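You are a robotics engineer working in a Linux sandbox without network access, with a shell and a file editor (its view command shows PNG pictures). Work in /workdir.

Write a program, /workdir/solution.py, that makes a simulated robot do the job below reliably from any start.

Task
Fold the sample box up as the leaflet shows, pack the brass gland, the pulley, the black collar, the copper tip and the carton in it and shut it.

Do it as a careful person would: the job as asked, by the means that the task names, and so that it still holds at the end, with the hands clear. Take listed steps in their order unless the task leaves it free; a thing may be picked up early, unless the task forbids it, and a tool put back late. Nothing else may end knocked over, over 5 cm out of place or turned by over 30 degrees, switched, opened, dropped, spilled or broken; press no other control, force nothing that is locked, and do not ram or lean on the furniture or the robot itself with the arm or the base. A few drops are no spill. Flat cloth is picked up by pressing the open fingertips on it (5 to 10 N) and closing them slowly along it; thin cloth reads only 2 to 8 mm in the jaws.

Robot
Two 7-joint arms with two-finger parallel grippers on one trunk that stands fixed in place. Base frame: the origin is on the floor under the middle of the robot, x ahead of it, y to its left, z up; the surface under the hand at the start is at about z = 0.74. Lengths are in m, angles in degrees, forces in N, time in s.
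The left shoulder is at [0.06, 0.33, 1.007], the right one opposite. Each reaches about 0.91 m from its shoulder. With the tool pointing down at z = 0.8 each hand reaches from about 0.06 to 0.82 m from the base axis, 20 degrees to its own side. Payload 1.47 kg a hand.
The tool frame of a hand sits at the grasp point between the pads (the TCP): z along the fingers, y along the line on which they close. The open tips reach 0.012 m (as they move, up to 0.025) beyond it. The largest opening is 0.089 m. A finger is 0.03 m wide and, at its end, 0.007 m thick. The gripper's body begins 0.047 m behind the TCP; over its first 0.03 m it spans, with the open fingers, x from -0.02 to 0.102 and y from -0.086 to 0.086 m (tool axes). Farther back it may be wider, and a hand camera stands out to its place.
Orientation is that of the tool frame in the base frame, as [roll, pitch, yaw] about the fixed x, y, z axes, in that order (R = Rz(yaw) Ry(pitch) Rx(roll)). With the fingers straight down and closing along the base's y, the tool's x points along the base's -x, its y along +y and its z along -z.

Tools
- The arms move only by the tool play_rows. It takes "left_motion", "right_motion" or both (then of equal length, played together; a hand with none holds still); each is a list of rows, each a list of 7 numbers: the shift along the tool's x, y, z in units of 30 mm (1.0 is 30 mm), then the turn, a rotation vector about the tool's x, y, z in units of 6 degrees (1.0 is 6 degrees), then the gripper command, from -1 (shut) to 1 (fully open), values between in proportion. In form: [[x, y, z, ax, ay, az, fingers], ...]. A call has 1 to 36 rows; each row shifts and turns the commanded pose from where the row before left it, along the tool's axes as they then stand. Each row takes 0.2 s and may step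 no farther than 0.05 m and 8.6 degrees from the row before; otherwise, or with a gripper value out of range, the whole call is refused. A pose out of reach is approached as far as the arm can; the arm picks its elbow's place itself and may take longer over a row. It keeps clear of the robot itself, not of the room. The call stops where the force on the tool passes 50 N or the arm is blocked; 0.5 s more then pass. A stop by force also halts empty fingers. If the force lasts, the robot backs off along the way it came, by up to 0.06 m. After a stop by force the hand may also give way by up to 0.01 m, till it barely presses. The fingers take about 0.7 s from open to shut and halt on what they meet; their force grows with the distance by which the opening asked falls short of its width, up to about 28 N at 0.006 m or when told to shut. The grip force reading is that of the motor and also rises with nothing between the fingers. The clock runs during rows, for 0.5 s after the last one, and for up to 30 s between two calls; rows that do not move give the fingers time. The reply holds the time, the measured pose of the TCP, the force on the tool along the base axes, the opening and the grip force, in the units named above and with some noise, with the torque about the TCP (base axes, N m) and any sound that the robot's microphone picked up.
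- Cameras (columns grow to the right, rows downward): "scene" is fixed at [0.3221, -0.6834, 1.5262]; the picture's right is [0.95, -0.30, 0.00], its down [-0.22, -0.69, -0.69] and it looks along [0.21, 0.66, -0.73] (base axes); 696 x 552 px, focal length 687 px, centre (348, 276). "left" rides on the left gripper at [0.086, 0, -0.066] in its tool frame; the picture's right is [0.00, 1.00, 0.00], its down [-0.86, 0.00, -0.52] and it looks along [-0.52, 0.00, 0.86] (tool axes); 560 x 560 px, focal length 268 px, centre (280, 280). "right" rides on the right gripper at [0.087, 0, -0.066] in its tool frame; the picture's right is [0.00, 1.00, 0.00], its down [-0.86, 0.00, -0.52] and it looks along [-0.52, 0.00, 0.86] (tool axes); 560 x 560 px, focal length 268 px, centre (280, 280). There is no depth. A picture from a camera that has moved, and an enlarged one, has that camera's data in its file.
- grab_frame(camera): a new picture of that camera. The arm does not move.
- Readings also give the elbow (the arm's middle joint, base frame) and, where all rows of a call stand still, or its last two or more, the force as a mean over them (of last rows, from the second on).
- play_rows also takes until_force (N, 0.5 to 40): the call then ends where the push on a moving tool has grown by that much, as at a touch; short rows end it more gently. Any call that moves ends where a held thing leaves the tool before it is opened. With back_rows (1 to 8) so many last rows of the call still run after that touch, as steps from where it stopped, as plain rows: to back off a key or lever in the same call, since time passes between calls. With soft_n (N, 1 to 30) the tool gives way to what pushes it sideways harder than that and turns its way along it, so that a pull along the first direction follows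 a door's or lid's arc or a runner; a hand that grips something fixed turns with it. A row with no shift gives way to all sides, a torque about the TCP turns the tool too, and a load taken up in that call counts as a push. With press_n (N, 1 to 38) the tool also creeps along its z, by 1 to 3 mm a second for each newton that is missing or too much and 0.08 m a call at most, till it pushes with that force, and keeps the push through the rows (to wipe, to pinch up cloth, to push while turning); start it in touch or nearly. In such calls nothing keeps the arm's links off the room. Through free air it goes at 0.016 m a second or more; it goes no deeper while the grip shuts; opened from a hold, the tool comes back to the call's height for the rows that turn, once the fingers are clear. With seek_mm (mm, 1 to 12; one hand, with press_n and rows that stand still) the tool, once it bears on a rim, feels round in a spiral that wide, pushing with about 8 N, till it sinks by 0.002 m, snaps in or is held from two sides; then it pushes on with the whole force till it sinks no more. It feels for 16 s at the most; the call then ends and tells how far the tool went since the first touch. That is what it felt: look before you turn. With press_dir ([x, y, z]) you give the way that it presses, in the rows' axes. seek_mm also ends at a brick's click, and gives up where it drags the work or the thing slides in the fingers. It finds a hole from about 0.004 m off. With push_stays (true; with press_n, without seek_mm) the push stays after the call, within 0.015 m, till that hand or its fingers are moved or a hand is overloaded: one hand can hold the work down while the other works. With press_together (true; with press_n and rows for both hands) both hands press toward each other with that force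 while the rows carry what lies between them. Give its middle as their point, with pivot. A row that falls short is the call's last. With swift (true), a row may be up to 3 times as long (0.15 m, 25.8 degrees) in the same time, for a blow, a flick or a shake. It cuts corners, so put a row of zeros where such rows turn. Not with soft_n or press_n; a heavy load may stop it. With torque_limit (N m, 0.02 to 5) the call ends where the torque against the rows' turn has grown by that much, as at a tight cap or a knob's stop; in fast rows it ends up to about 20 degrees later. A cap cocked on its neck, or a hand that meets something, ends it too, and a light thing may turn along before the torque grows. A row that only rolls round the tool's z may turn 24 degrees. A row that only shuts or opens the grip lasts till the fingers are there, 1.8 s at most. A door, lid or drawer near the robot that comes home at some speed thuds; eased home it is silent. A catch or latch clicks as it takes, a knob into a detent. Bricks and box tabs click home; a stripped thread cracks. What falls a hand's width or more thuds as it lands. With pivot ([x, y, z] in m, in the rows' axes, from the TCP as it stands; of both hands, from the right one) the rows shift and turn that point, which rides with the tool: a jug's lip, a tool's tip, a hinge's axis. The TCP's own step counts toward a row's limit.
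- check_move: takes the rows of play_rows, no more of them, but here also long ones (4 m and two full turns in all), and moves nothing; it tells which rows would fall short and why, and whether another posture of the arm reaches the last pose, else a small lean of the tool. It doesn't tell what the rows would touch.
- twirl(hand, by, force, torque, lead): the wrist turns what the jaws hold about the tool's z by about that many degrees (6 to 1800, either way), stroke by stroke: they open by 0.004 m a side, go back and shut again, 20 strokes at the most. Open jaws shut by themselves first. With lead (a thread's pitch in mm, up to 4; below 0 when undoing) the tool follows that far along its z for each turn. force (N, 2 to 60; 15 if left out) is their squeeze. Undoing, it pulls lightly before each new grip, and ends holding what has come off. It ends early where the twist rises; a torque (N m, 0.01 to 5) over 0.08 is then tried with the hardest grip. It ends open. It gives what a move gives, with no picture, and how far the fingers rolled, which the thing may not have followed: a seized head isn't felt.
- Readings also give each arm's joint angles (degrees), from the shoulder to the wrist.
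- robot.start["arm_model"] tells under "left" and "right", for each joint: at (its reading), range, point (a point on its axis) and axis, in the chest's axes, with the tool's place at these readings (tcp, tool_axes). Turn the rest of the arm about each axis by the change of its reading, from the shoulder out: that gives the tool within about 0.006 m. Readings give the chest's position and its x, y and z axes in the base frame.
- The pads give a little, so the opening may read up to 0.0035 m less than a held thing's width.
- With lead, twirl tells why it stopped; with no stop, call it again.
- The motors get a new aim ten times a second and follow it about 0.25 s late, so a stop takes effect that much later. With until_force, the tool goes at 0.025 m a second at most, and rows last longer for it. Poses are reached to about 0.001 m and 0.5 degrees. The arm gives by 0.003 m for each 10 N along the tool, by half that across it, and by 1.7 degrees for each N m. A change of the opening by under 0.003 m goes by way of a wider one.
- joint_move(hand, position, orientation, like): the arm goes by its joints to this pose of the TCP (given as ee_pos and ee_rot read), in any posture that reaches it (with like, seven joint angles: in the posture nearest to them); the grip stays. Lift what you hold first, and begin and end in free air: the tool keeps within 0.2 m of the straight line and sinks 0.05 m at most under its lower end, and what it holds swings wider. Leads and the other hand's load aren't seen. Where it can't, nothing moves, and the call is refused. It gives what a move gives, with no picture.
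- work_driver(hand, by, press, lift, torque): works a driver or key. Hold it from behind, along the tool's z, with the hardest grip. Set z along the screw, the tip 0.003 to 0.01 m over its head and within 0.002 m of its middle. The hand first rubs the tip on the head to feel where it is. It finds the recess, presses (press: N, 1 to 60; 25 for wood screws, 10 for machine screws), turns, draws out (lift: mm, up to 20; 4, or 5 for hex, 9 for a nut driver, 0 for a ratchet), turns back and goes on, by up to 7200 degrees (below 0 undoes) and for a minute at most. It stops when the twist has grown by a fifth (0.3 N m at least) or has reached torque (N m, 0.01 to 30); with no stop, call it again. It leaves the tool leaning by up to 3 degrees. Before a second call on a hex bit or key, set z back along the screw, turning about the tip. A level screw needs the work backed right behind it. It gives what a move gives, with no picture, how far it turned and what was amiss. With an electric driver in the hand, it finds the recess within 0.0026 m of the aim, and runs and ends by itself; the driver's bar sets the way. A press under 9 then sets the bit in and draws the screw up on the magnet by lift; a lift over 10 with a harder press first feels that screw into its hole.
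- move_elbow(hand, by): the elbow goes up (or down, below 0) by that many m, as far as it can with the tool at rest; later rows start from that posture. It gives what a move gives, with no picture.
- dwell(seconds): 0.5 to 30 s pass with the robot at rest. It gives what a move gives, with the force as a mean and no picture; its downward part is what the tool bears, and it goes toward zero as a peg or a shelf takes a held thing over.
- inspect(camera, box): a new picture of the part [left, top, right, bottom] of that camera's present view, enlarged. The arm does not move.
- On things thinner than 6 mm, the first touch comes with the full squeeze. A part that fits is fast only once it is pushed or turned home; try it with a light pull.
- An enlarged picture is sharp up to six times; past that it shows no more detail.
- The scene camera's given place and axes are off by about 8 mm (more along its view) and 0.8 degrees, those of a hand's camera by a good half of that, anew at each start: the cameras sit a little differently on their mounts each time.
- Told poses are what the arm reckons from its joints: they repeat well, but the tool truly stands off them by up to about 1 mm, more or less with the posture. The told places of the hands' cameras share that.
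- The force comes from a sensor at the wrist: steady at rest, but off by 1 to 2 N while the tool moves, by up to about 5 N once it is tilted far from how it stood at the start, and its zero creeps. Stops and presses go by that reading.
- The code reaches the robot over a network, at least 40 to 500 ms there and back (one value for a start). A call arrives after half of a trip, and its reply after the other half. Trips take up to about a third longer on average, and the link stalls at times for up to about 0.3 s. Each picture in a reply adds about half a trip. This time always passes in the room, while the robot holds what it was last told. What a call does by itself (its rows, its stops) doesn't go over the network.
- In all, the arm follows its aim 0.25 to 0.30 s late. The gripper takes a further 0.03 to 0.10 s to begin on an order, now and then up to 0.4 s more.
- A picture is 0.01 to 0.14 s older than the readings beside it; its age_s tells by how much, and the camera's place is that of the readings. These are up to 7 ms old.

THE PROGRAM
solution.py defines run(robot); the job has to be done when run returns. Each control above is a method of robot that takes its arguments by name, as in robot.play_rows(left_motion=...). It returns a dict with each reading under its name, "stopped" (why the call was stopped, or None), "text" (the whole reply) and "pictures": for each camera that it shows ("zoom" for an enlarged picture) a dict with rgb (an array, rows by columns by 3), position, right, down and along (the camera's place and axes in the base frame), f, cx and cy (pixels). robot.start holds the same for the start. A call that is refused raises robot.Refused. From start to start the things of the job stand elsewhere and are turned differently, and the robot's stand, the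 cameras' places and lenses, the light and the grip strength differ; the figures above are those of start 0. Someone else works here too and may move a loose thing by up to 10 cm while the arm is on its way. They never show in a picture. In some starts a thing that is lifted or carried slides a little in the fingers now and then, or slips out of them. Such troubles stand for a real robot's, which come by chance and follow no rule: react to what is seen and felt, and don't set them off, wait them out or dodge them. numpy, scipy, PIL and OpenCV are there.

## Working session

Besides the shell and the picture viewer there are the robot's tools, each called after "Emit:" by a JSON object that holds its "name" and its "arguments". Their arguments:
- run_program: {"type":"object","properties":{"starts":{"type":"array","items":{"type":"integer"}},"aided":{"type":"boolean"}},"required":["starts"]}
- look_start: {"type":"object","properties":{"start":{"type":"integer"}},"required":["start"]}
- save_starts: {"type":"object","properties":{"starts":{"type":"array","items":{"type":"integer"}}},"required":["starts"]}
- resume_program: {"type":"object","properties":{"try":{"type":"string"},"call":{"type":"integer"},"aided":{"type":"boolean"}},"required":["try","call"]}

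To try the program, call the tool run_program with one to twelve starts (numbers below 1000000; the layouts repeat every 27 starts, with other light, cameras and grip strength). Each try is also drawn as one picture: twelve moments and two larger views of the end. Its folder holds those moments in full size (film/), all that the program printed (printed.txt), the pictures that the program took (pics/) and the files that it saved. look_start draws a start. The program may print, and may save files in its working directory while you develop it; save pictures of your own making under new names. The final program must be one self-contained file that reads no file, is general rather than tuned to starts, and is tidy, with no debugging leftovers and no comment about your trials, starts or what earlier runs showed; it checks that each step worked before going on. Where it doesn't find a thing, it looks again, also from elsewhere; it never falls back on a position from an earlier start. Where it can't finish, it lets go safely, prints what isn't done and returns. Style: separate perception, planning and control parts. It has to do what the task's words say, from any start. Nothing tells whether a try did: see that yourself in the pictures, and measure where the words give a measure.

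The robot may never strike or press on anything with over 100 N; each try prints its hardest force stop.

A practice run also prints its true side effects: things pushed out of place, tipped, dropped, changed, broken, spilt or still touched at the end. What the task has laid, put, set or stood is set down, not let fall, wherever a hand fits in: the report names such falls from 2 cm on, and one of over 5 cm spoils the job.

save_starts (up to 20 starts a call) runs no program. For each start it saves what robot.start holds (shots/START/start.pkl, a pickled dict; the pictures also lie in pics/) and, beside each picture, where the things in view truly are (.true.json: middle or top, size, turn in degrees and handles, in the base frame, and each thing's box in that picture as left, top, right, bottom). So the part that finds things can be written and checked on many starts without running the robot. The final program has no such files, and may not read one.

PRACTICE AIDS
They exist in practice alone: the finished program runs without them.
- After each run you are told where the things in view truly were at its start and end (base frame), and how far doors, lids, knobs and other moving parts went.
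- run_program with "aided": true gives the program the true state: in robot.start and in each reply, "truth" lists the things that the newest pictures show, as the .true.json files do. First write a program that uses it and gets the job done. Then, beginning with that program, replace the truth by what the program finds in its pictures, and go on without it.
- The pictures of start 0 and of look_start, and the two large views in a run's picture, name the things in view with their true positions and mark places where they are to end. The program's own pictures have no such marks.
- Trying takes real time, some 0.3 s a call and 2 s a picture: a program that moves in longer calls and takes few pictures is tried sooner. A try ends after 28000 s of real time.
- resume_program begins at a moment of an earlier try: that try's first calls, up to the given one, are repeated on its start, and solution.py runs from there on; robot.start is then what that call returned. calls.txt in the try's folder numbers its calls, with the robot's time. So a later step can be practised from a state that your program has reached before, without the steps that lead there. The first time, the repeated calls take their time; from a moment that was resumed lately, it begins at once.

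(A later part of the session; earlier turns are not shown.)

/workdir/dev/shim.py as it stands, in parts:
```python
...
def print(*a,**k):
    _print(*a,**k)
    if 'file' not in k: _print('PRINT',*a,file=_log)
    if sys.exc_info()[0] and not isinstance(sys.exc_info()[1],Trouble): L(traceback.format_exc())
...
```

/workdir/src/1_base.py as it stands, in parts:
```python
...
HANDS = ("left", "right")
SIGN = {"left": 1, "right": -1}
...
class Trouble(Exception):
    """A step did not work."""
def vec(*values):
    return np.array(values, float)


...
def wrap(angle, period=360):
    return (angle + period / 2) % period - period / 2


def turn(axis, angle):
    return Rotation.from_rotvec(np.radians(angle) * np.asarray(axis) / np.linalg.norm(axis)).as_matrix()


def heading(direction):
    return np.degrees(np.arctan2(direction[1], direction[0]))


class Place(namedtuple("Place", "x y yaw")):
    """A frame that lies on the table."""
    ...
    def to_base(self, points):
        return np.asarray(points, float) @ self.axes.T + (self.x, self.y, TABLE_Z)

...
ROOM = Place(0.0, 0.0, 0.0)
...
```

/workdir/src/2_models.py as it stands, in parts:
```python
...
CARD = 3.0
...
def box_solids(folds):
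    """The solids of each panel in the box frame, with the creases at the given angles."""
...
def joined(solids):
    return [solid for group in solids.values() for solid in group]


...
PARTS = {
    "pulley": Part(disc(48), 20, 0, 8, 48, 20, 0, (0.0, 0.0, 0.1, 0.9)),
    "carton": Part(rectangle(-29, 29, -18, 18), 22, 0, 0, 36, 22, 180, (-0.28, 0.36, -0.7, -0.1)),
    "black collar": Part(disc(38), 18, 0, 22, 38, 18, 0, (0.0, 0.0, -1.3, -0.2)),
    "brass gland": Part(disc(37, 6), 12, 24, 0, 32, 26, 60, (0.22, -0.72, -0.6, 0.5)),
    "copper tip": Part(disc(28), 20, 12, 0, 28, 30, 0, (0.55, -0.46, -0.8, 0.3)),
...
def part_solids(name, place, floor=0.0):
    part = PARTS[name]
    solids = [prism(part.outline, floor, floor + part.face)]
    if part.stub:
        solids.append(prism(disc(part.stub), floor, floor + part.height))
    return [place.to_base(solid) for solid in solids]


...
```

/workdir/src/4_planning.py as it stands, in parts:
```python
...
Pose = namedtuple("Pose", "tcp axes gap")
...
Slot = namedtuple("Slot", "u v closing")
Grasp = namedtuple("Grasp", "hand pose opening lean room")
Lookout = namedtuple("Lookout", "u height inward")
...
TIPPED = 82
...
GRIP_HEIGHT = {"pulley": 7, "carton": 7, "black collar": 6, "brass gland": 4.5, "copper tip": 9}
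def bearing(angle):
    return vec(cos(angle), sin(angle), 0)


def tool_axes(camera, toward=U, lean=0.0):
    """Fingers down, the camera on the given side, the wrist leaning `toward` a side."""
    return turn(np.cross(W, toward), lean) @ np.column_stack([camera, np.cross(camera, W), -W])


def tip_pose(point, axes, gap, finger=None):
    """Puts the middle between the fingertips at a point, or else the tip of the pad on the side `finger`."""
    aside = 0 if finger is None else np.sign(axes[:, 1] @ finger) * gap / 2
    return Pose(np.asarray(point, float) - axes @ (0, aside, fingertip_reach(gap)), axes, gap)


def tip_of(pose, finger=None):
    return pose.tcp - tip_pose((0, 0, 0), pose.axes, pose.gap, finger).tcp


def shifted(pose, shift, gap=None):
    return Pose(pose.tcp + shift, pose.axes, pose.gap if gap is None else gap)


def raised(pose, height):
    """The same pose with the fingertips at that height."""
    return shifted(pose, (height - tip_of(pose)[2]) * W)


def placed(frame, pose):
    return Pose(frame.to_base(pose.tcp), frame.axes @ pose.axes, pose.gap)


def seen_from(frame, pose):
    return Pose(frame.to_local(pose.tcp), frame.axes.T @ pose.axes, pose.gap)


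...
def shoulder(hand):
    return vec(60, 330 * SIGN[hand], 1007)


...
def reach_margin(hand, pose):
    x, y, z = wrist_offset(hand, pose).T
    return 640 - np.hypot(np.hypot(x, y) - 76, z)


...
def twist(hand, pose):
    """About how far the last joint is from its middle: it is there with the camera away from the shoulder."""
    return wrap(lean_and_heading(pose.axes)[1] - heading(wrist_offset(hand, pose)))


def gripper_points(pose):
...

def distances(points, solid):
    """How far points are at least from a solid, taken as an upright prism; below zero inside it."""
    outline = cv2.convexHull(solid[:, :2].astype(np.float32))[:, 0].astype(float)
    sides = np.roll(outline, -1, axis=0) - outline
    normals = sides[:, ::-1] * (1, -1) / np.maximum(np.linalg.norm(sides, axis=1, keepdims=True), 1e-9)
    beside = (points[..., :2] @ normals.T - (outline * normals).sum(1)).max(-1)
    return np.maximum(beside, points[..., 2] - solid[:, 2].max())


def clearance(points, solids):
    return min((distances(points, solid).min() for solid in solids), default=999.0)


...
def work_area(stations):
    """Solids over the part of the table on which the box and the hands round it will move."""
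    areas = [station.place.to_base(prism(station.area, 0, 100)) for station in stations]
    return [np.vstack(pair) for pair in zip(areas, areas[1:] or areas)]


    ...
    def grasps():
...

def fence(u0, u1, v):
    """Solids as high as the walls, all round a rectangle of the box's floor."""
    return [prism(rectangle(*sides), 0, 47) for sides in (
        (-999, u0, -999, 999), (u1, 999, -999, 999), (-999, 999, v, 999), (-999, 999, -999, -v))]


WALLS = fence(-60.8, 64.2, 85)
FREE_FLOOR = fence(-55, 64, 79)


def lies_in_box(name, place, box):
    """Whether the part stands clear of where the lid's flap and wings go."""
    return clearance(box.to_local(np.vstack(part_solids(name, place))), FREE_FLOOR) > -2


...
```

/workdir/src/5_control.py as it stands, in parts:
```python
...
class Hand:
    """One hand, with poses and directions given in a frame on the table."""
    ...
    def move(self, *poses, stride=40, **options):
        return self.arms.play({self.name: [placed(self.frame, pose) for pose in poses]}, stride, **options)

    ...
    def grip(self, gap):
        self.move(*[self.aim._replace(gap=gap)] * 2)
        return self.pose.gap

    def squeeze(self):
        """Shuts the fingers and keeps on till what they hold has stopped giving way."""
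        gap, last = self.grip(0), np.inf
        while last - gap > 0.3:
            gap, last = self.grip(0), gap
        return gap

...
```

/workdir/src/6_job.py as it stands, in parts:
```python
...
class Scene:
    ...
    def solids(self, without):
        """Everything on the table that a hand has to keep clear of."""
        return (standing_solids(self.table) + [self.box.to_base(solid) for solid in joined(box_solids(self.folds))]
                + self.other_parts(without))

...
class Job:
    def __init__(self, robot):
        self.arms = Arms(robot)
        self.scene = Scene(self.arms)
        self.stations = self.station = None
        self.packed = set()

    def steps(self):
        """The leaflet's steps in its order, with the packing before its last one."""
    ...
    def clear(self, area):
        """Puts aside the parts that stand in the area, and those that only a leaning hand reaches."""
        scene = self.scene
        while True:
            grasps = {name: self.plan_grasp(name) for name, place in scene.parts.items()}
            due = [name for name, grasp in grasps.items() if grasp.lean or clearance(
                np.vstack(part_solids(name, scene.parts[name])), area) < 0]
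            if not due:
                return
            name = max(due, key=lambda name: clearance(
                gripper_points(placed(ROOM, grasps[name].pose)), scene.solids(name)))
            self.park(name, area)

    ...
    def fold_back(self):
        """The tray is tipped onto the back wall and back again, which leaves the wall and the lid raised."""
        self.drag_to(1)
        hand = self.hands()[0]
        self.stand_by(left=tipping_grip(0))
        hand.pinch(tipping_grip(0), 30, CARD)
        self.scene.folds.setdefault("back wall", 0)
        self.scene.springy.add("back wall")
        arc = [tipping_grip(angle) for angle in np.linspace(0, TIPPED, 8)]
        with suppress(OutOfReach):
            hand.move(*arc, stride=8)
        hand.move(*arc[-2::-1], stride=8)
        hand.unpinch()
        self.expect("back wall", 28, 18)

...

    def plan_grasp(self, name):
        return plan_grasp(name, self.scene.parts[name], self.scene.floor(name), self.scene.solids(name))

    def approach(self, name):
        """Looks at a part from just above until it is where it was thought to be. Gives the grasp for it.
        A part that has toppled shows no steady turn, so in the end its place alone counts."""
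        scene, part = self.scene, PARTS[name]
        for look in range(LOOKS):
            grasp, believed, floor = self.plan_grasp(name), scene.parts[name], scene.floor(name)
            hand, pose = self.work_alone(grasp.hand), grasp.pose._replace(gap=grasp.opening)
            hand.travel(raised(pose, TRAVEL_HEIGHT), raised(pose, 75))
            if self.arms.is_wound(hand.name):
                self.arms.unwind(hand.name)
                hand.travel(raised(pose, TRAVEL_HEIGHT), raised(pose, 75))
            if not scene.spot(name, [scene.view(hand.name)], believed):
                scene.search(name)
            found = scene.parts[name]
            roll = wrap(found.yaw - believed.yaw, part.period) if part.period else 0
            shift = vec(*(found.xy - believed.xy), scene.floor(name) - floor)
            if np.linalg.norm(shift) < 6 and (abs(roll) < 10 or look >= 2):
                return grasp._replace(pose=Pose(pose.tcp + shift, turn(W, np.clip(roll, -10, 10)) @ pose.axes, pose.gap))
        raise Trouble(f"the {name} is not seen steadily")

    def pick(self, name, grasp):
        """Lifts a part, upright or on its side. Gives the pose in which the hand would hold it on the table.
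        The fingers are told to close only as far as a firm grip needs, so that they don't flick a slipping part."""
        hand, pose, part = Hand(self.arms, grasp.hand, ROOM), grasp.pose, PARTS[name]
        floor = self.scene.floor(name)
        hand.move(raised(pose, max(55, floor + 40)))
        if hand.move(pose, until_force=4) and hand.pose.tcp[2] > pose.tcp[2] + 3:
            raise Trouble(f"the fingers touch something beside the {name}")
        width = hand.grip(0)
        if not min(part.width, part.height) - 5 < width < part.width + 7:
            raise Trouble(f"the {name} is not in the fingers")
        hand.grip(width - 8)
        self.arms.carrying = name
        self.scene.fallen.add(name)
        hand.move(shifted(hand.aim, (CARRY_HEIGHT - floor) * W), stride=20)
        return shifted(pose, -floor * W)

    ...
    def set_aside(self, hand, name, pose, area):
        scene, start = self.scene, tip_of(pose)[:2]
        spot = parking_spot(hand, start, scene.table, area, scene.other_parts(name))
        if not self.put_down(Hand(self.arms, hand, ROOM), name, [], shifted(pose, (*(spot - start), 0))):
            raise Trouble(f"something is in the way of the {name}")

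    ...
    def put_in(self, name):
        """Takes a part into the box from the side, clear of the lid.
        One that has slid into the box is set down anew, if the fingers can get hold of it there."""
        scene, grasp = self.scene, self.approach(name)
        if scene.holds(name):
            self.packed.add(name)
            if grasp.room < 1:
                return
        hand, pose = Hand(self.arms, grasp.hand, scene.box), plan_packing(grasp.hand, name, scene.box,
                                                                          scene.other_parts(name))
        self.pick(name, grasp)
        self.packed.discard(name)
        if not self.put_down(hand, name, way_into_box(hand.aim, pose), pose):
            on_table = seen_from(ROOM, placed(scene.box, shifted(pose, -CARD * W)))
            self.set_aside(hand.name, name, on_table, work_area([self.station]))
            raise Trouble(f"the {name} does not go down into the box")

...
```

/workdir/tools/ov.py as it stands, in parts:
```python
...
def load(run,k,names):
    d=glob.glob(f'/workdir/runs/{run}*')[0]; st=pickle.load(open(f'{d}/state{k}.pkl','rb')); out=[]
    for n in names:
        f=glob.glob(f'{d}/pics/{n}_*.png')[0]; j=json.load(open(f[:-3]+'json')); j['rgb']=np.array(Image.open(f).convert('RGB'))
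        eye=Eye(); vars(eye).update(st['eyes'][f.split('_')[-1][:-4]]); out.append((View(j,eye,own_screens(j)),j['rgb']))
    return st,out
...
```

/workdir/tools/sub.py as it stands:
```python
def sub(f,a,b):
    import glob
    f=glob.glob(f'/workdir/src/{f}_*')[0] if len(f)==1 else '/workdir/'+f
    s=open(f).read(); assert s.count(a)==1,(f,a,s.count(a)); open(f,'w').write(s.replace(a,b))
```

```bash
cd /workdir && for d in runs/111_start6 runs/111_start20 runs/111_start14 runs/102_start26 runs/108_start26; do echo $d; grep "stations" $d/log.txt | cut -c1-150; sed -n "/^## 9/,/^## 10/p" $d/log.txt | cut -c1-150 | sed -n 2,16p; done
```

```text
runs/111_start6
   table [ 380. 1060. -552.  740.] stations [array([560.,  70.,   0.]), array([390.,  70.,   0.]), array([445.,  70.,   0.])] obst [(array([ 760., -50
205 397s L(23,130,131)g0.0    box(-2,-2;0.5)  
206 399s L(21,87,82)g30.0 J[-7,-16,38,161,-8,12,-142]    box(-2,-2;0.3)  
207 400s L(33,88,24)g30.0 J[-76,-11,102,158,-32,0,-121]    box(-2,-2;0.3)  
208 402s L(32,87,24)g3.1    box(-2,-0;-0.2)  
   MOVED sample box [61.  0. 72.] tilt 81
209 405s L(86,87,43)g2.9 F(4,-2,3) J[-157,-72,158,44,29,127,-173]   bw=76 l=5 box(59,1;-0.5 tilt81)  
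   MOVED sample box [-60.   1. -72.] tilt 0
210 409s L(32,88,24)g2.9   bw=27 box(-1,1;-0.4)  
211 410s L(32,88,23)g30.0    box(-2,1;-0.2)  
212 412s L(9,87,79)g30.0    box(-2,1;-0.2)  
213 413s L(9,130,135)g30.0 R(130,-150,166)g85.7   rbe=91 box(-2,1;-0.5)  
214 417s L(130,150,168)g88.3 J[-111,-7,122,120,8,56,-83] R(131,-150,166)g85.7   l=0 box(-2,1;-0.3)  
   FIT True a [0.95] [391.   73.5  -0.7] {'back wall': 26}  box(-1,-2;-0.1)
## 10 fold the left wing (resume at call 216)
runs/111_start20
   table [ 232.  908. -596.  692.] stations [array([440., 170.,   0.]), array([370., 170.,   0.]), array([370., 170.,   0.])] obst [(array([ 552., -57
222 412s L(23,130,130)g0.0    box(1,-1;0.1)  
223 413s L(21,86,81)g30.4    box(1,-1;0.1)  
224 414s L(33,87,24)g30.4 J[-46,-9,51,169,-42,-8,-132]    box(1,-1;0.1)  
225 416s L(33,87,24)g3.2    box(1,0;0.1)  
   MOVED sample box [58. -1. 69.] tilt 82
226 420s L(87,86,43)g2.8 F(-0,-1,2) J[2,57,7,70,2,113,-172]   lbe=92 bw=80 box(59,-0;0.1 tilt82)  
   MOVED sample box [-57.   1. -69.] tilt 0
227 423s L(32,87,24)g2.8 F(-2,1,6) J[-40,-9,50,171,-23,-8,-145]   bw=29 box(2,0;0.1)  
228 425s L(32,88,23)g29.9    box(2,0;0.1)  
229 426s L(9,87,79)g29.9 J[14,-28,-3,175,-25,13,-146]    box(2,0;0.1)  
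230 428s L(9,130,135)g29.9 R(132,-151,167)g86.5   rbe=92 box(2,0;0.1)  
231 431s L(130,150,168)g88.3 R(130,-150,167)g86.5    box(2,0;0.1)  
   FIT True a [0.92] [369.8 170.7   0.2] {'back wall': 30}  box(1,0;-0.2)
## 10 fold the left wing (resume at call 233)
runs/111_start14
   table [ 384. 1056. -692.  596.] stations [array([564.,   0.,   0.]), array([374.,  20.,   0.]), array([439.,  40.,   0.])] obst [(array([ 812., -52
210 408s L(23,129,130)g0.0    box(-0,-2;-0.0)  
211 409s L(21,87,82)g30.0    box(-0,-2;-0.0)  
212 410s L(32,87,23)g30.0    box(-0,-2;-0.0)  
213 412s L(32,87,24)g2.8 F(-0,-0,2)    box(-1,0;-0.2)  
   MOVED sample box [61.  0. 70.] tilt 82
214 416s L(86,87,42)g2.8 F(0,-2,3)   lbe=92 bw=81 box(60,0;-0.0 tilt82)  
   MOVED sample box [-60.   1. -70.] tilt 0
215 419s L(31,87,23)g2.8 F(-0,1,2)   bw=30 box(-0,1;-0.0)  
216 420s L(31,87,23)g30.0    box(-0,1;-0.2)  
217 422s L(9,87,79)g30.0    box(-0,1;-0.2)  
218 423s L(9,131,134)g30.0 R(129,-150,167)g85.6    box(-0,1;-0.0)  
219 427s L(130,150,167)g88.0 R(130,-150,167)g85.6    box(-0,1;-0.2)  
   FIT True a [0.82] [373.7  24.5  -0.3] {'back wall': 29}  box(0,-2;0.1)
## 10 fold the left wing (resume at call 221)
runs/102_start26
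runs/108_start26
sed: can't read runs/102_start26/log.txt: No such file or directory
```

```bash
cd /workdir && sed -n 40,52p runs/111_start20/log.txt | cut -c1-220; sed -n 380,396p runs/111_start20/log.txt | cut -c1-220;  sed -n 420,520p runs/111_start26/log.txt | grep -v "^[0-9]* [0-9]*s L([-0-9,]*)g[0-9.]* R" | cut -c1-200
```

```text
38 71s L(562,404,6)g43.7    box(1,-1;0.3)  
39 72s L(561,404,36)g43.7    box(1,-1;0.3)  
40 73s L(562,404,99)g43.7    box(1,-1;0.3)  
41 75s L(562,404,135)g43.7 R(341,-400,180)g62.1    box(1,-1;0.3)  
42 78s L(507,251,218)g87.6 R(508,-9,217)g88.1    box(1,-1;-0.0)  
   FIT True a [0.79] [458.1  94.7  28.7] {}  box(1,-2;-0.0)
45 81s L(442,206,38)g0.0 R(475,-17,38)g0.0    box(1,-2;-0.0)  
46 83s L(442,206,6)g0.0 R(475,-18,5)g0.0    box(1,-2;-0.0)  
47 85s L(442,206,3)g0.0 F(-5,2,12) R(475,-17,3)g0.0 F(-4,-4,10)  P12  box(1,-2;-0.1)  
48 87s L(450,218,3)g0.0 F(-1,0,1) R(466,-6,3)g0.0 stopped in row 6 (left hand): the force on the tool passed its limit at 50 N (the readings P12  box(6,9;-4.5)  
49 88s L(450,218,18)g0.0 R(466,-7,18)g0.0    box(6,9;-4.5)  
50 90s L(450,218,135)g0.0 R(466,-131,134)g0.0    box(19,-64;24.3)  
51 91s L(496,250,217)g88.1 R(496,-10,218)g88.3    box(19,-64;24.3)  
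INJECT carton [ 27. -86.  64.] speed 37 landed [  25. -125.   11.] t0
PRINT pack the carton: dropped carton
370 688s L(-28,232,179)g59.6    box(2,0;-0.3)  
371 689s R(27,-50,150)g48.1    box(2,0;-0.3)  
372 692s L(-27,232,179)g59.6 R(27,-130,150)g48.1    box(2,0;-0.3)  
373 695s L(45,115,167)g87.6 R(45,-115,168)g88.1    box(2,0;-0.3)  
   FIT True a [0.98] [369.4 168.9   0.5] {'back wall': 27, 'left wing': 90, 'right wing': 89, 'flap': 54}  box(2,0;-0.3)
376 700s R(-36,-568,179)g60.0    box(2,0;-0.3)  
377 701s L(45,114,168)g87.6    box(2,0;-0.3)  
378 705s L(26,-50,76)g61.6 J[7,-2,25,142,1,39,5]    box(2,0;-0.3)  
   SPOT carton True [395.6  45.  152.2]  n55 a0.75 err [-0.4  1.   0.2] tilt 0
380 707s L(26,-49,150)g61.6    box(2,0;-0.3)  
381 708s L(25,-124,76)g61.6    box(2,0;-0.3)  
   SPOT carton True [395.3  44.3 152.2]  n43 a0.70 err [-0.7  0.3  0.2] tilt 0
383 710s L(25,-125,56)g61.6    box(2,0;-0.3)  
384 711s L(25,-125,46)g61.6 F(-1,0,1) touch   box(2,-1;-0.3)  
PRINT pack the carton: the fingers touch something beside the carton
PRINT pack the carton: dropped carton
409 894s L(-136,320,179)g59.6    box(-2,-0;-0.1)  
410 896s R(26,-2,150)g48.0    box(-2,-0;-0.1)  
   FIT True a [0.97] [477.6  81.    0.1] {'back wall': 28, 'left wing': 91, 'right wing': 91, 'flap': 56}  box(-2,-0;-0.1)
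415 907s R(-139,-480,180)g59.6    box(-2,-0;-0.1)  
416 908s L(45,115,167)g87.6    box(-2,-0;-0.1)  
417 912s L(26,-1,76)g61.6    box(-2,-0;-0.1)  
418 914s L(26,-1,200)g61.6 J[-33,19,69,108,-19,66,17]    box(-2,-0;-0.1)  
419 916s L(43,219,320)g61.6    box(-2,-0;-0.1)  
420 918s move_elbow left [-62.6, -7.8, 62.0, 102.1, 6.8, 81.7, -1.8] 
421 920s joint_move left [-0.3, -3.4, 4.0, 102.2, 0.1, 81.3, 3.8] 
422 923s L(25,-2,75)g61.6 J[14,18,16,118,-7,45,7]    box(-2,-0;-0.1)  
   SPOT carton True [502.2  36.4 167.2]  n27 a0.36 err [-8.8  5.4  0.2] tilt 90
424 925s L(26,-0,151)g61.6    box(-2,-0;-0.1)  
425 926s L(24,-45,75)g61.6    box(-2,-0;-0.1)  
   SPOT carton True [500.5  38.5 -12.8]  n26 a0.40 err [-10.5   7.5   0.2] tilt 90
   FIT True a [0.96] [477.7  81.1   0.2] {'back wall': 28, 'left wing': 91, 'right wing': 91, 'flap': 56}  box(-2,-0;-0.2)
431 939s R(-140,-481,178)g59.6    box(-2,-0;-0.2)  
432 940s L(45,115,166)g85.6    box(-2,-0;-0.2)  
433 943s L(-61,-0,110)g82.8    box(-2,-0;-0.2)  
   SPOT pulley True [450.1  60.1  -0. ]  n41 a0.82 err [ 0.1  0.1 -0. ] tilt 0
   SPOT carton True [508.4  24.8 167.5]  n31 a0.35 err [-2.6 -6.2  0.5] tilt 90
## 16 pack the black collar (resume at call 434)
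435 946s L(-60,-0,150)g82.8    box(-2,-0;-0.2)  
436 949s L(126,427,75)g63.6    box(-2,-0;-0.2)  
   SPOT black collar True [603.9 508.3   0. ]  n54 a0.98 err [1.9 0.3 0. ] tilt 0
438 952s L(128,427,55)g63.6    box(-2,-0;-0.2)  
439 955s L(127,427,9)g63.6    box(-2,-0;-0.2)  
440 957s L(127,427,5)g37.6    box(-2,-0;-0.2)  
441 958s L(127,427,5)g37.6    box(-2,-0;-0.2)  
442 959s L(126,427,63)g37.6    box(-2,-0;-0.2) held[-1.  -0.3 -3.4] t0 
443 962s L(13,179,63)g37.6    box(-2,-0;-0.2) held[-1.6 -0.5 -3.6] t0 
   MOVED black collar [  3. -63. -58.] tilt 0
444 964s L(14,60,65)g50.0    box(-2,-0;-0.2)  
INJECT black collar [14. 99. 63.] speed 40 landed [ 16. 115.   9.] t0
PRINT pack the black collar: dropped collar
445 965s L(14,59,149)g50.0    box(-2,-0;-0.2)  
446 966s R(-140,-481,178)g59.6    box(-2,-0;-0.2)  
   FIT True a [0.96] [477.6  81.1   0.1] {'back wall': 28, 'left wing': 91, 'right wing': 91, 'flap': 56}  box(-2,-0;-0.1)
451 977s R(-140,-480,179)g59.6    box(-2,-0;-0.1)  
452 978s L(45,115,168)g88.4    box(-2,-0;-0.1)  
453 982s L(13,59,74)g62.4    box(-2,-0;-0.1)  
   SPOT black collar True [493.3 195.2   0. ]  n38 a0.64 err [ 1.3 -0.8  0. ] tilt 0
455 984s L(13,59,150)g62.4    box(-2,-0;-0.1)  
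456 988s L(16,114,75)g62.4    box(-2,-0;-0.1)  
   SPOT black collar True [492.3 195.4   0. ]  n32 a0.59 err [ 0.3 -0.6  0. ] tilt 0
458 991s L(15,114,55)g62.4    box(-2,-0;-0.1)  
459 994s L(15,114,10)g62.4    box(-2,-0;-0.1)  
460 995s L(15,114,5)g37.6    box(-2,-0;-0.1)  
461 996s L(15,114,5)g37.6    box(-2,-0;-0.1)  
462 998s L(15,114,64)g37.6    box(-2,-0;-0.1) held[-0.9  0.4 -3.1] t0 
463 1004s L(14,2,65)g37.6    box(-2,-0;-0.1) held[-1.3  0.2 -3.3] t0 
464 1007s L(14,2,8)g37.6 touch   box(-2,-0;-0.1) held[-1.3  0.3 -3.6] t0 
465 1009s L(14,2,9)g44.0    box(-2,-0;-0.1)  
466 1010s L(14,2,39)g44.0    box(-2,-0;-0.1)  
467 1012s L(14,2,100)g44.0    box(-2,-0;-0.1)  
   FIT True a [0.97] [477.5  81.    0.1] {'back wall': 28, 'left wing': 91, 'right wing': 91, 'flap': 55}  box(-2,-0;-0.1)
472 1022s R(-139,-481,179)g59.6    box(-2,-0;-0.1)  
473 1023s L(45,115,167)g88.4    box(-2,-0;-0.1)  
474 1027s L(-60,1,109)g81.2    box(-2,-0;-0.1)  
   SPOT pulley True [450.1  60.4  -0. ]  n32 a0.67 err [ 0.1  0.4 -0. ] tilt 0
   SPOT carton True [511.4  24.8 157.5]  n24 a0.27 err [ 0.4 -6.2 -9.5] tilt 90
   SPOT black collar True [491.9  82.1  -0. ]  n36 a0.82 err [ 0.9  0.1 -0. ] tilt 0
PRINT pack the black collar: not seen in the box: carton
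476 1029s L(-60,0,150)g81.2    box(-2,-0;-0.1)  
477 1030s R(-139,-481,179)g59.6    box(-2,-0;-0.1)  
   FIT True a [0.96] [477.6  81.1   0.1] {'back wall': 28, 'left wing': 91, 'right wing': 91, 'flap': 55}  box(-2,-0;-0.1)
482 1041s L(-137,319,179)g60.4 J[14,-39,-25,152,-17,65,1]    box(-2,-0;-0.1)  
483 1042s R(45,-115,168)g87.6    box(-2,-0;-0.1)  
484 1050s R(34,-57,76)g62.8 J[34,28,4,101,-3,51,-118]    box(-2,-0;-0.1)  
   SPOT carton True [517.4  27.8   0. ]  n1 a0.02 err [ 6.4 -3.2 13. ] tilt 90
486 1056s R(-139,-481,180)g62.8    box(-2,-0;-0.1)  
487 1057s L(-136,319,179)g60.4    box(-2,-0;-0.1)  
488 1060s L(39,-54,75)g60.4    box(-2,-0;-0.1)  
   SPOT carton True [494.9  28.8 -12.7]  n19 a0.40 err [-16.1  -2.2   0.3] tilt 90
490 1062s L(39,-53,150)g60.4    box(-2,-0;-0.1)  
491 1064s L(17,-52,74)g60.4    box(-2,-0;-0.1)  
   SPOT carton True [500.6  28.3 -12.6]  n23 a0.32 err [-10.4  -2.7   0.4] tilt 90
   FIT True a [0.97] [477.7  81.    0.1] {'back wall': 28, 'left wing': 91, 'right wing': 91, 'flap': 55}  box(-2,0;-0.1)
497 1076s R(-139,-480,179)g59.6    box(-2,0;-0.1)  
498 1077s L(46,114,167)g85.2    box(-2,0;-0.1)  
499 1080s L(-61,0,110)g82.4    box(-2,0;-0.1)  
   SPOT pulley True [450.3  60.3  -0. ]  n28 a0.66 err [ 0.3  0.3 -0. ] tilt 0
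   SPOT carton True [512.6  28.3 157.5]  n15 a0.17 err [ 1.6 -2.7 -9.5] tilt 90
   SPOT black collar True [492.  82.  -0.]  n35 a0.85 err [ 1.  0. -0.] tilt 0
PRINT pack the black collar: not seen in the box: carton
501 1082s L(-60,0,150)g82.4    box(-2,0;-0.1)  
502 1084s R(-139,-480,179)g59.6    box(-2,0;-0.1)  
```

```bash
cd /workdir && cat > /tmp/e1.py <<'EOF'
exec(open('/workdir/tools/sub.py').read())
s=open('/workdir/src/4_planning.py').read()
a=s.index('def plan_grasp('); b=s.index('def fence(')
new='''def grasps(name, place, floor, solids, makeshift):
    """Grasps by either hand, which leans toward its shoulder only to reach far out.
    Makeshift ones come from any side and off the part's middle: they serve to take it out of a tight place."""
    part = PARTS[name]
    angles = place.yaw + np.arange(0, 360, part.period) if part.period and not makeshift else range(0, 360, 15)
    for hand, angle, aside in itertools.product(HANDS, angles, (-8, 0, 8) if makeshift else (0,)):
        point = vec(place.x, place.y, floor + GRIP_HEIGHT[name]) + aside * bearing(angle)
        width = np.ptp(np.array(part.outline) @ bearing(angle + 90 - place.yaw)[:2])
        for lean in range(0, 28, 3):
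            axes = tool_axes(bearing(angle), shoulder(hand) - point, lean)
            pose = tip_pose(point + max(15 * abs(axes[2, 0]) - 3, 0) * W, axes, width)
            if reach_margin(hand, placed(ROOM, shifted(pose, 70 * W))) > 4:
                break
        for opening in (min(width + 24, 88), width + 12):
            opened = placed(ROOM, pose._replace(gap=opening))
            room = clearance(np.vstack([gripper_points(opened), points_between_jaws(opened)]), solids)
            yield Grasp(hand, pose, opening, lean, room, makeshift)


def plan_grasp(name, place, floor, solids, failed):
    """The grasp with most room round the fingers, unless one like it has failed there."""
    def room(grasp):
        alike = [np.linalg.norm(pose.tcp - grasp.pose.tcp) < 12 and abs(pose.axes[:, 1] @ grasp.pose.axes[:, 1]) > 0.94
                 for pose in failed]
        return min(grasp.room, 12) - 11 * sum(alike)

    def merit(grasp):
        pose = placed(ROOM, grasp.pose)
        reach, twisted = reach_margin(grasp.hand, pose), abs(twist(grasp.hand, pose))
        return (room(grasp) - 3 * grasp.makeshift + 0.3 * (grasp.opening - pose.gap) + 0.02 * SIGN[grasp.hand] * place.y
                + min(reach - 20, 0) - 100 * abs(pose.axes[2, 1]) - 0.01 * twisted - max(twisted - 150, 0))
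    best = max(grasps(name, place, floor, solids, False), key=merit)
    return best if room(best) > 2 else max(best, *grasps(name, place, floor, solids, True), key=merit)


'''
open('/workdir/src/4_planning.py','w').write(s[:a]+new+s[b:])
sub('4','"hand pose opening lean room")','"hand pose opening lean room makeshift")')
sub('4','''def distances(points, solid):''','''def points_between_jaws(pose):
    """Points above the parts but below the walls' top: a wall among them would be gripped too."""
    level = raised(seen_from(ROOM, pose), 42)
    return ROOM.to_base([tip_of(level) + level.axes @ (x, y, 0)
                         for x in (-15, 15) for y in np.arange(-pose.gap / 2, pose.gap / 2, CARD)])


def distances(points, solid):''')
sub('4','''FREE_FLOOR = fence(-55, 64, 79)''','''FREE_FLOOR = fence(-55, 64, 79)
LID_EDGES = fence(-55, 76, 79)''')
sub('4','''np.vstack(part_solids(name, place))), FREE_FLOOR) > -2''','''np.vstack(part_solids(name, place))), LID_EDGES) > -2''')
sub('6','''        self.packed = set()

''','''        self.packed, self.failed_grasps = set(), []

''')
sub('6','''        return plan_grasp(name, self.scene.parts[name], self.scene.floor(name), self.scene.solids(name))''',
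'''        scene = self.scene
        return plan_grasp(name, scene.parts[name], scene.floor(name), scene.solids(name), self.failed_grasps)''')
sub('6','''            roll = wrap(found.yaw - believed.yaw, part.period) if part.period else 0
            shift = vec(*(found.xy - believed.xy), scene.floor(name) - floor)
            if np.linalg.norm(shift) < 6 and (abs(roll) < 10 or look >= 2):
                return grasp._replace(pose=Pose(pose.tcp + shift, turn(W, np.clip(roll, -10, 10)) @ pose.axes, pose.gap))
''','''            roll = wrap(found.yaw - believed.yaw, part.period) if part.period else 0
            shift = vec(*(found.xy - believed.xy), scene.floor(name) - floor)
            steady = np.linalg.norm(shift) < np.clip(grasp.room, 2, 6) and abs(roll) < 10
            if steady or look >= 2 and np.linalg.norm(shift) < 3 * look:
                axes = pose.axes if grasp.makeshift else turn(W, np.clip(roll, -10, 10)) @ pose.axes
                return grasp._replace(pose=Pose(pose.tcp + shift, axes, grasp.pose.gap))
''')
sub('6','''        hand, pose, part = Hand(self.arms, grasp.hand, ROOM), grasp.pose, PARTS[name]
        floor = self.scene.floor(name)
        hand.move(raised(pose, max(55, floor + 40)))
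''','''        hand, pose = Hand(self.arms, grasp.hand, ROOM), grasp.pose._replace(gap=grasp.opening)
        part, floor = PARTS[name], self.scene.floor(name)
        self.failed_grasps.append(grasp.pose)
        hand.move(raised(pose, max(55, floor + 40)))
''')
sub('6','''        width = hand.grip(0)
        if not min(part.width, part.height) - 5 < width < part.width + 7:
            raise Trouble(f"the {name} is not in the fingers")
        hand.grip(width - 8)
''','''        width = hand.squeeze() if grasp.makeshift else hand.grip(0)
        if not min(part.width, part.height) - 5 < width < grasp.pose.gap + 7:
            raise Trouble(f"the {name} is not in the fingers")
        hand.grip(width - 8)
        self.failed_grasps.clear()
''')
sub('6','''            if grasp.room < 1:
                return
''','''            if grasp.room < 1:
                return
        if grasp.makeshift:
            pose = self.pick(name, grasp)
            self.packed.discard(name)
            self.set_aside(grasp.hand, name, pose, work_area([self.station]))
            grasp = self.approach(name)
''')
sub('6','np.linspace(0, TIPPED, 8)','np.linspace(0, TIPPED, 26)')
EOF
python3 /tmp/e1.py; cat tools/lib.py; grep -n "def pick" -A 22 src/6_job.py
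```

```text
import pickle,json,glob,sys,os,time
for _f in ('1_base','2_models','3_perception','4_planning','5_control','6_job'):
    _p=f'/workdir/src/{_f}.py'
    if os.path.exists(_p): exec(compile(open(_p).read(),_p,'exec'))
np.set_printoptions(precision=1,suppress=True,linewidth=200)
def load_eyes(st):
    eyes={h:Eye() for h in HANDS}
    for h in HANDS: vars(eyes[h]).update({'grey':st['eyes'][h]['table']+(0.3,0.03,0),**st['eyes'][h]})
    return eyes
def own_screens(pic,gap=89):
    A=np.array([pic['right'],pic['down'],pic['along']]); C=np.array([[0,1,0],[-.856,0,-.517],[-.517,0,.856]]); R=A.T@C
    p=np.array(pic['position'])*1000-R@vec(86,0,-66)
    return [s@R.T+p for s in gripper_solids(gap)]
def true_box(T): b=T['sample box']; return Place(b['centre'][0]*1000,b['centre'][1]*1000,b['yaw']+90)
def shot_truth(s):
    T={}
    for f in glob.glob(f'/workdir/shots/{s}/pics/*.true.json'):
        for t in json.load(open(f))['things']: T[t['name']]=t
    return T
def overlay(view,rgb,solids,col=(255,0,0),k=1):
    im=cv2.resize(rgb,None,fx=k,fy=k,interpolation=cv2.INTER_CUBIC) if rgb.shape[0]==view.shape[0] else rgb
    for s in solids:
        c=view.project(s)
        if not np.isnan(c).any(): cv2.polylines(im,[cv2.convexHull(np.round(((c+.5)*k-.5)*16).astype(np.int32))],True,col,1,cv2.LINE_AA,4)
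    return im
482:    def pick(self, name, grasp):
483-        """Lifts a part, upright or on its side. Gives the pose in which the hand would hold it on the table.
484-        The fingers are told to close only as far as a firm grip needs, so that they don't flick a slipping part."""
485-        hand, pose = Hand(self.arms, grasp.hand, ROOM), grasp.pose._replace(gap=grasp.opening)
486-        part, floor = PARTS[name], self.scene.floor(name)
487-        self.failed_grasps.append(grasp.pose)
488-        hand.move(raised(pose, max(55, floor + 40)))
489-        if hand.move(pose, until_force=4) and hand.pose.tcp[2] > pose.tcp[2] + 3:
490-            raise Trouble(f"the fingers touch something beside the {name}")
491-        width = hand.squeeze() if grasp.makeshift else hand.grip(0)
492-        if not min(part.width, part.height) - 5 < width < grasp.pose.gap + 7:
493-            raise Trouble(f"the {name} is not in the fingers")
494-        hand.grip(width - 8)
495-        self.failed_grasps.clear()
496-        self.arms.carrying = name
497-        self.scene.fallen.add(name)
498-        hand.move(shifted(hand.aim, (CARRY_HEIGHT - floor) * W), stride=20)
499-        return shifted(pose, -floor * W)
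500-
501-    def put_down(self, hand, name, way, pose):
502-        """Carries the part along a way and lowers it till it stands."""
503-        gap = hand.aim.gap
504-        try:
```

```bash
cd /workdir && cat > /tmp/t1.py <<'EOF'
exec(open('/workdir/tools/lib.py').read())
st=pickle.load(open('/workdir/runs/111_start20/state15.pkl','rb'))
box=Place(*st['box']); S=[box.to_base(s) for s in joined(box_solids(st['folds']))]
print(box,st['folds'])
for name,(u,v,yaw),fl in [('carton',(25,-125,152),0),('carton',(25,-107,0),0),('carton',(25,-118,90),0),('carton',(0,122,45),0),('carton',(0,115,15),0),('copper tip',(-41,-102,0),0),('copper tip',(17,-103,0),0),('copper tip',(60,-103,0),0),('copper tip',(85,-103,0),0),('copper tip',(-86,0,0),0),
   ('brass gland',(0,105,0),0),('brass gland',(0,107,30),0),('pulley',(0,113,0),0),('black collar',(0,108,0),0),('copper tip',(0,71,0),3),('copper tip',(-45,71,0),3),('copper tip',(-46,50,0),3),('carton',(0,66,0),3),('carton',(0,52,40),3),('pulley',(-36,-40,0),3),('pulley',(-20,-60,0),3),('black collar',(-2,-57,0),3)]:
    p=Place(*box.to_base((u,v,0))[:2],yaw); t=time.time()
    F=[]; out=[]
    for k in range(3):
        g=plan_grasp(name,p,fl,S,F); F.append(g.pose)
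        out.append(f"{g.hand[0]} ms{int(g.makeshift)} room {g.room:5.1f} close {heading(g.pose.axes[:,1])%180:3.0f} off {np.linalg.norm(tip_of(g.pose)[:2]-p.xy):.0f} op {g.opening:.0f}")
    print(f"{name:13}{(u,v,yaw)!s:17}",' | '.join(out),'%.1fs'%((time.time()-t)/3))
EOF
python3 /tmp/t1.py
```

```text
Place(x=np.float64(369.3856502909655), y=np.float64(168.61484276348108), yaw=np.float64(0.48897954377034125)) {'left side': 90, 'left front ear': 92, 'left back ear': 92, 'right side': 90, 'right front ear': 92, 'right back ear': 92, 'front wall': 90, 'inner wall': 94, 'wall top': 86, 'back wall': np.float64(26.437247478026844), 'left wing': np.float64(90.05429472262843), 'right wing': np.float64(88.6044630749323), 'flap': np.float64(53.606471055129944)}
carton       (25, -125, 152)   l ms1 room  13.5 close  15 off 8 op 88 | l ms1 room  13.3 close   0 off 8 op 88 | l ms1 room   9.9 close 165 off 8 op 88 0.4s
carton       (25, -107, 0)     l ms1 room  11.3 close   0 off 8 op 82 | l ms0 room  -1.0 close  90 off 0 op 60 | l ms1 room  11.3 close   0 off 8 op 82 0.4s
carton       (25, -118, 90)    l ms0 room  14.4 close   0 off 0 op 60 | l ms0 room  14.4 close   0 off 0 op 60 | l ms1 room  -0.1 close  30 off 8 op 84 0.2s
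carton       (0, 122, 45)      l ms1 room  18.3 close   0 off 0 op 88 | l ms0 room  -1.2 close 135 off 0 op 60 | l ms1 room   0.2 close  45 off 8 op 82 0.3s
carton       (0, 115, 15)      l ms1 room  19.3 close   0 off 8 op 88 | l ms1 room   3.4 close   0 off 8 op 88 | l ms0 room  -0.9 close 105 off 0 op 60 0.3s
copper tip   (-41, -102, 0)    l ms1 room   6.7 close   0 off 8 op 52 | l ms0 room  -0.6 close  45 off 0 op 52 | l ms0 room  -0.2 close  90 off 0 op 52 0.5s
copper tip   (17, -103, 0)     l ms1 room   7.4 close   0 off 8 op 52 | l ms0 room  -0.4 close  75 off 0 op 52 | l ms0 room  -0.9 close  30 off 0 op 52 0.5s
copper tip   (60, -103, 0)     l ms0 room  -0.5 close   0 off 0 op 52 | l ms0 room  -0.9 close 120 off 0 op 52 | l ms0 room  -1.4 close 150 off 0 op 52 0.5s
copper tip   (85, -103, 0)     l ms0 room  -0.5 close   0 off 0 op 52 | l ms0 room  -1.7 close 150 off 0 op 52 | l ms0 room -11.5 close  75 off 0 op 52 0.4s
copper tip   (-86, 0, 0)       l ms1 room   7.9 close  90 off 8 op 52 | l ms0 room  -3.2 close  60 off 0 op 52 | l ms0 room  -2.9 close 120 off 0 op 52 0.4s
brass gland  (0, 105, 0)       l ms1 room   9.4 close   0 off 8 op 61 | l ms0 room  -0.2 close  90 off 0 op 56 | l ms0 room  -1.4 close  30 off 0 op 56 0.3s
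brass gland  (0, 107, 30)      l ms0 room   3.4 close   0 off 0 op 56 | l ms0 room  -0.8 close  60 off 0 op 56 | l ms0 room  -0.7 close 120 off 0 op 56 0.2s
pulley       (0, 113, 0)       l ms0 room   9.3 close   0 off 0 op 72 | l ms0 room  -0.8 close  75 off 0 op 72 | l ms0 room  -0.5 close  45 off 0 op 72 0.3s
black collar (0, 108, 0)       l ms0 room   4.4 close   0 off 0 op 62 | l ms0 room  -0.2 close  90 off 0 op 62 | l ms0 room  -0.6 close  60 off 0 op 62 0.3s
copper tip   (0, 71, 0)        l ms1 room   5.6 close   0 off 8 op 52 | l ms1 room   5.4 close   0 off 8 op 52 | l ms0 room  -0.2 close  90 off 0 op 52 0.4s
copper tip   (-45, 71, 0)      l ms0 room  -0.2 close  90 off 0 op 52 | l ms0 room  -2.1 close   0 off 0 op 52 | l ms0 room  -2.6 close  45 off 0 op 52 0.4s
copper tip   (-46, 50, 0)      l ms0 room  -0.6 close  90 off 0 op 52 | l ms0 room  -2.7 close  30 off 0 op 52 | l ms0 room  -2.7 close 135 off 0 op 52 0.4s
carton       (0, 66, 0)        l ms0 room  -1.2 close  90 off 0 op 60 | l ms1 room  -0.4 close  60 off 8 op 84 | l ms1 room  -0.7 close  60 off 8 op 84 0.3s
carton       (0, 52, 40)       l ms0 room  -0.6 close 130 off 0 op 60 | l ms1 room  -0.9 close 105 off 8 op 81 | l ms1 room  -1.1 close  45 off 0 op 85 0.3s
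pulley       (-36, -40, 0)     l ms0 room   0.8 close  90 off 0 op 72 | l ms0 room  -3.0 close  30 off 0 op 72 | l ms0 room  -2.4 close 150 off 0 op 72 0.4s
pulley       (-20, -60, 0)     l ms0 room  -0.6 close  60 off 0 op 72 | l ms0 room  -1.2 close  90 off 0 op 72 | l ms0 room  -1.7 close  30 off 0 op 72 0.4s
black collar (-2, -57, 0)      l ms0 room   0.1 close   0 off 0 op 62 | l ms0 room  -0.2 close  30 off 0 op 62 | l ms0 room  -1.1 close  60 off 0 op 62 0.5s
```

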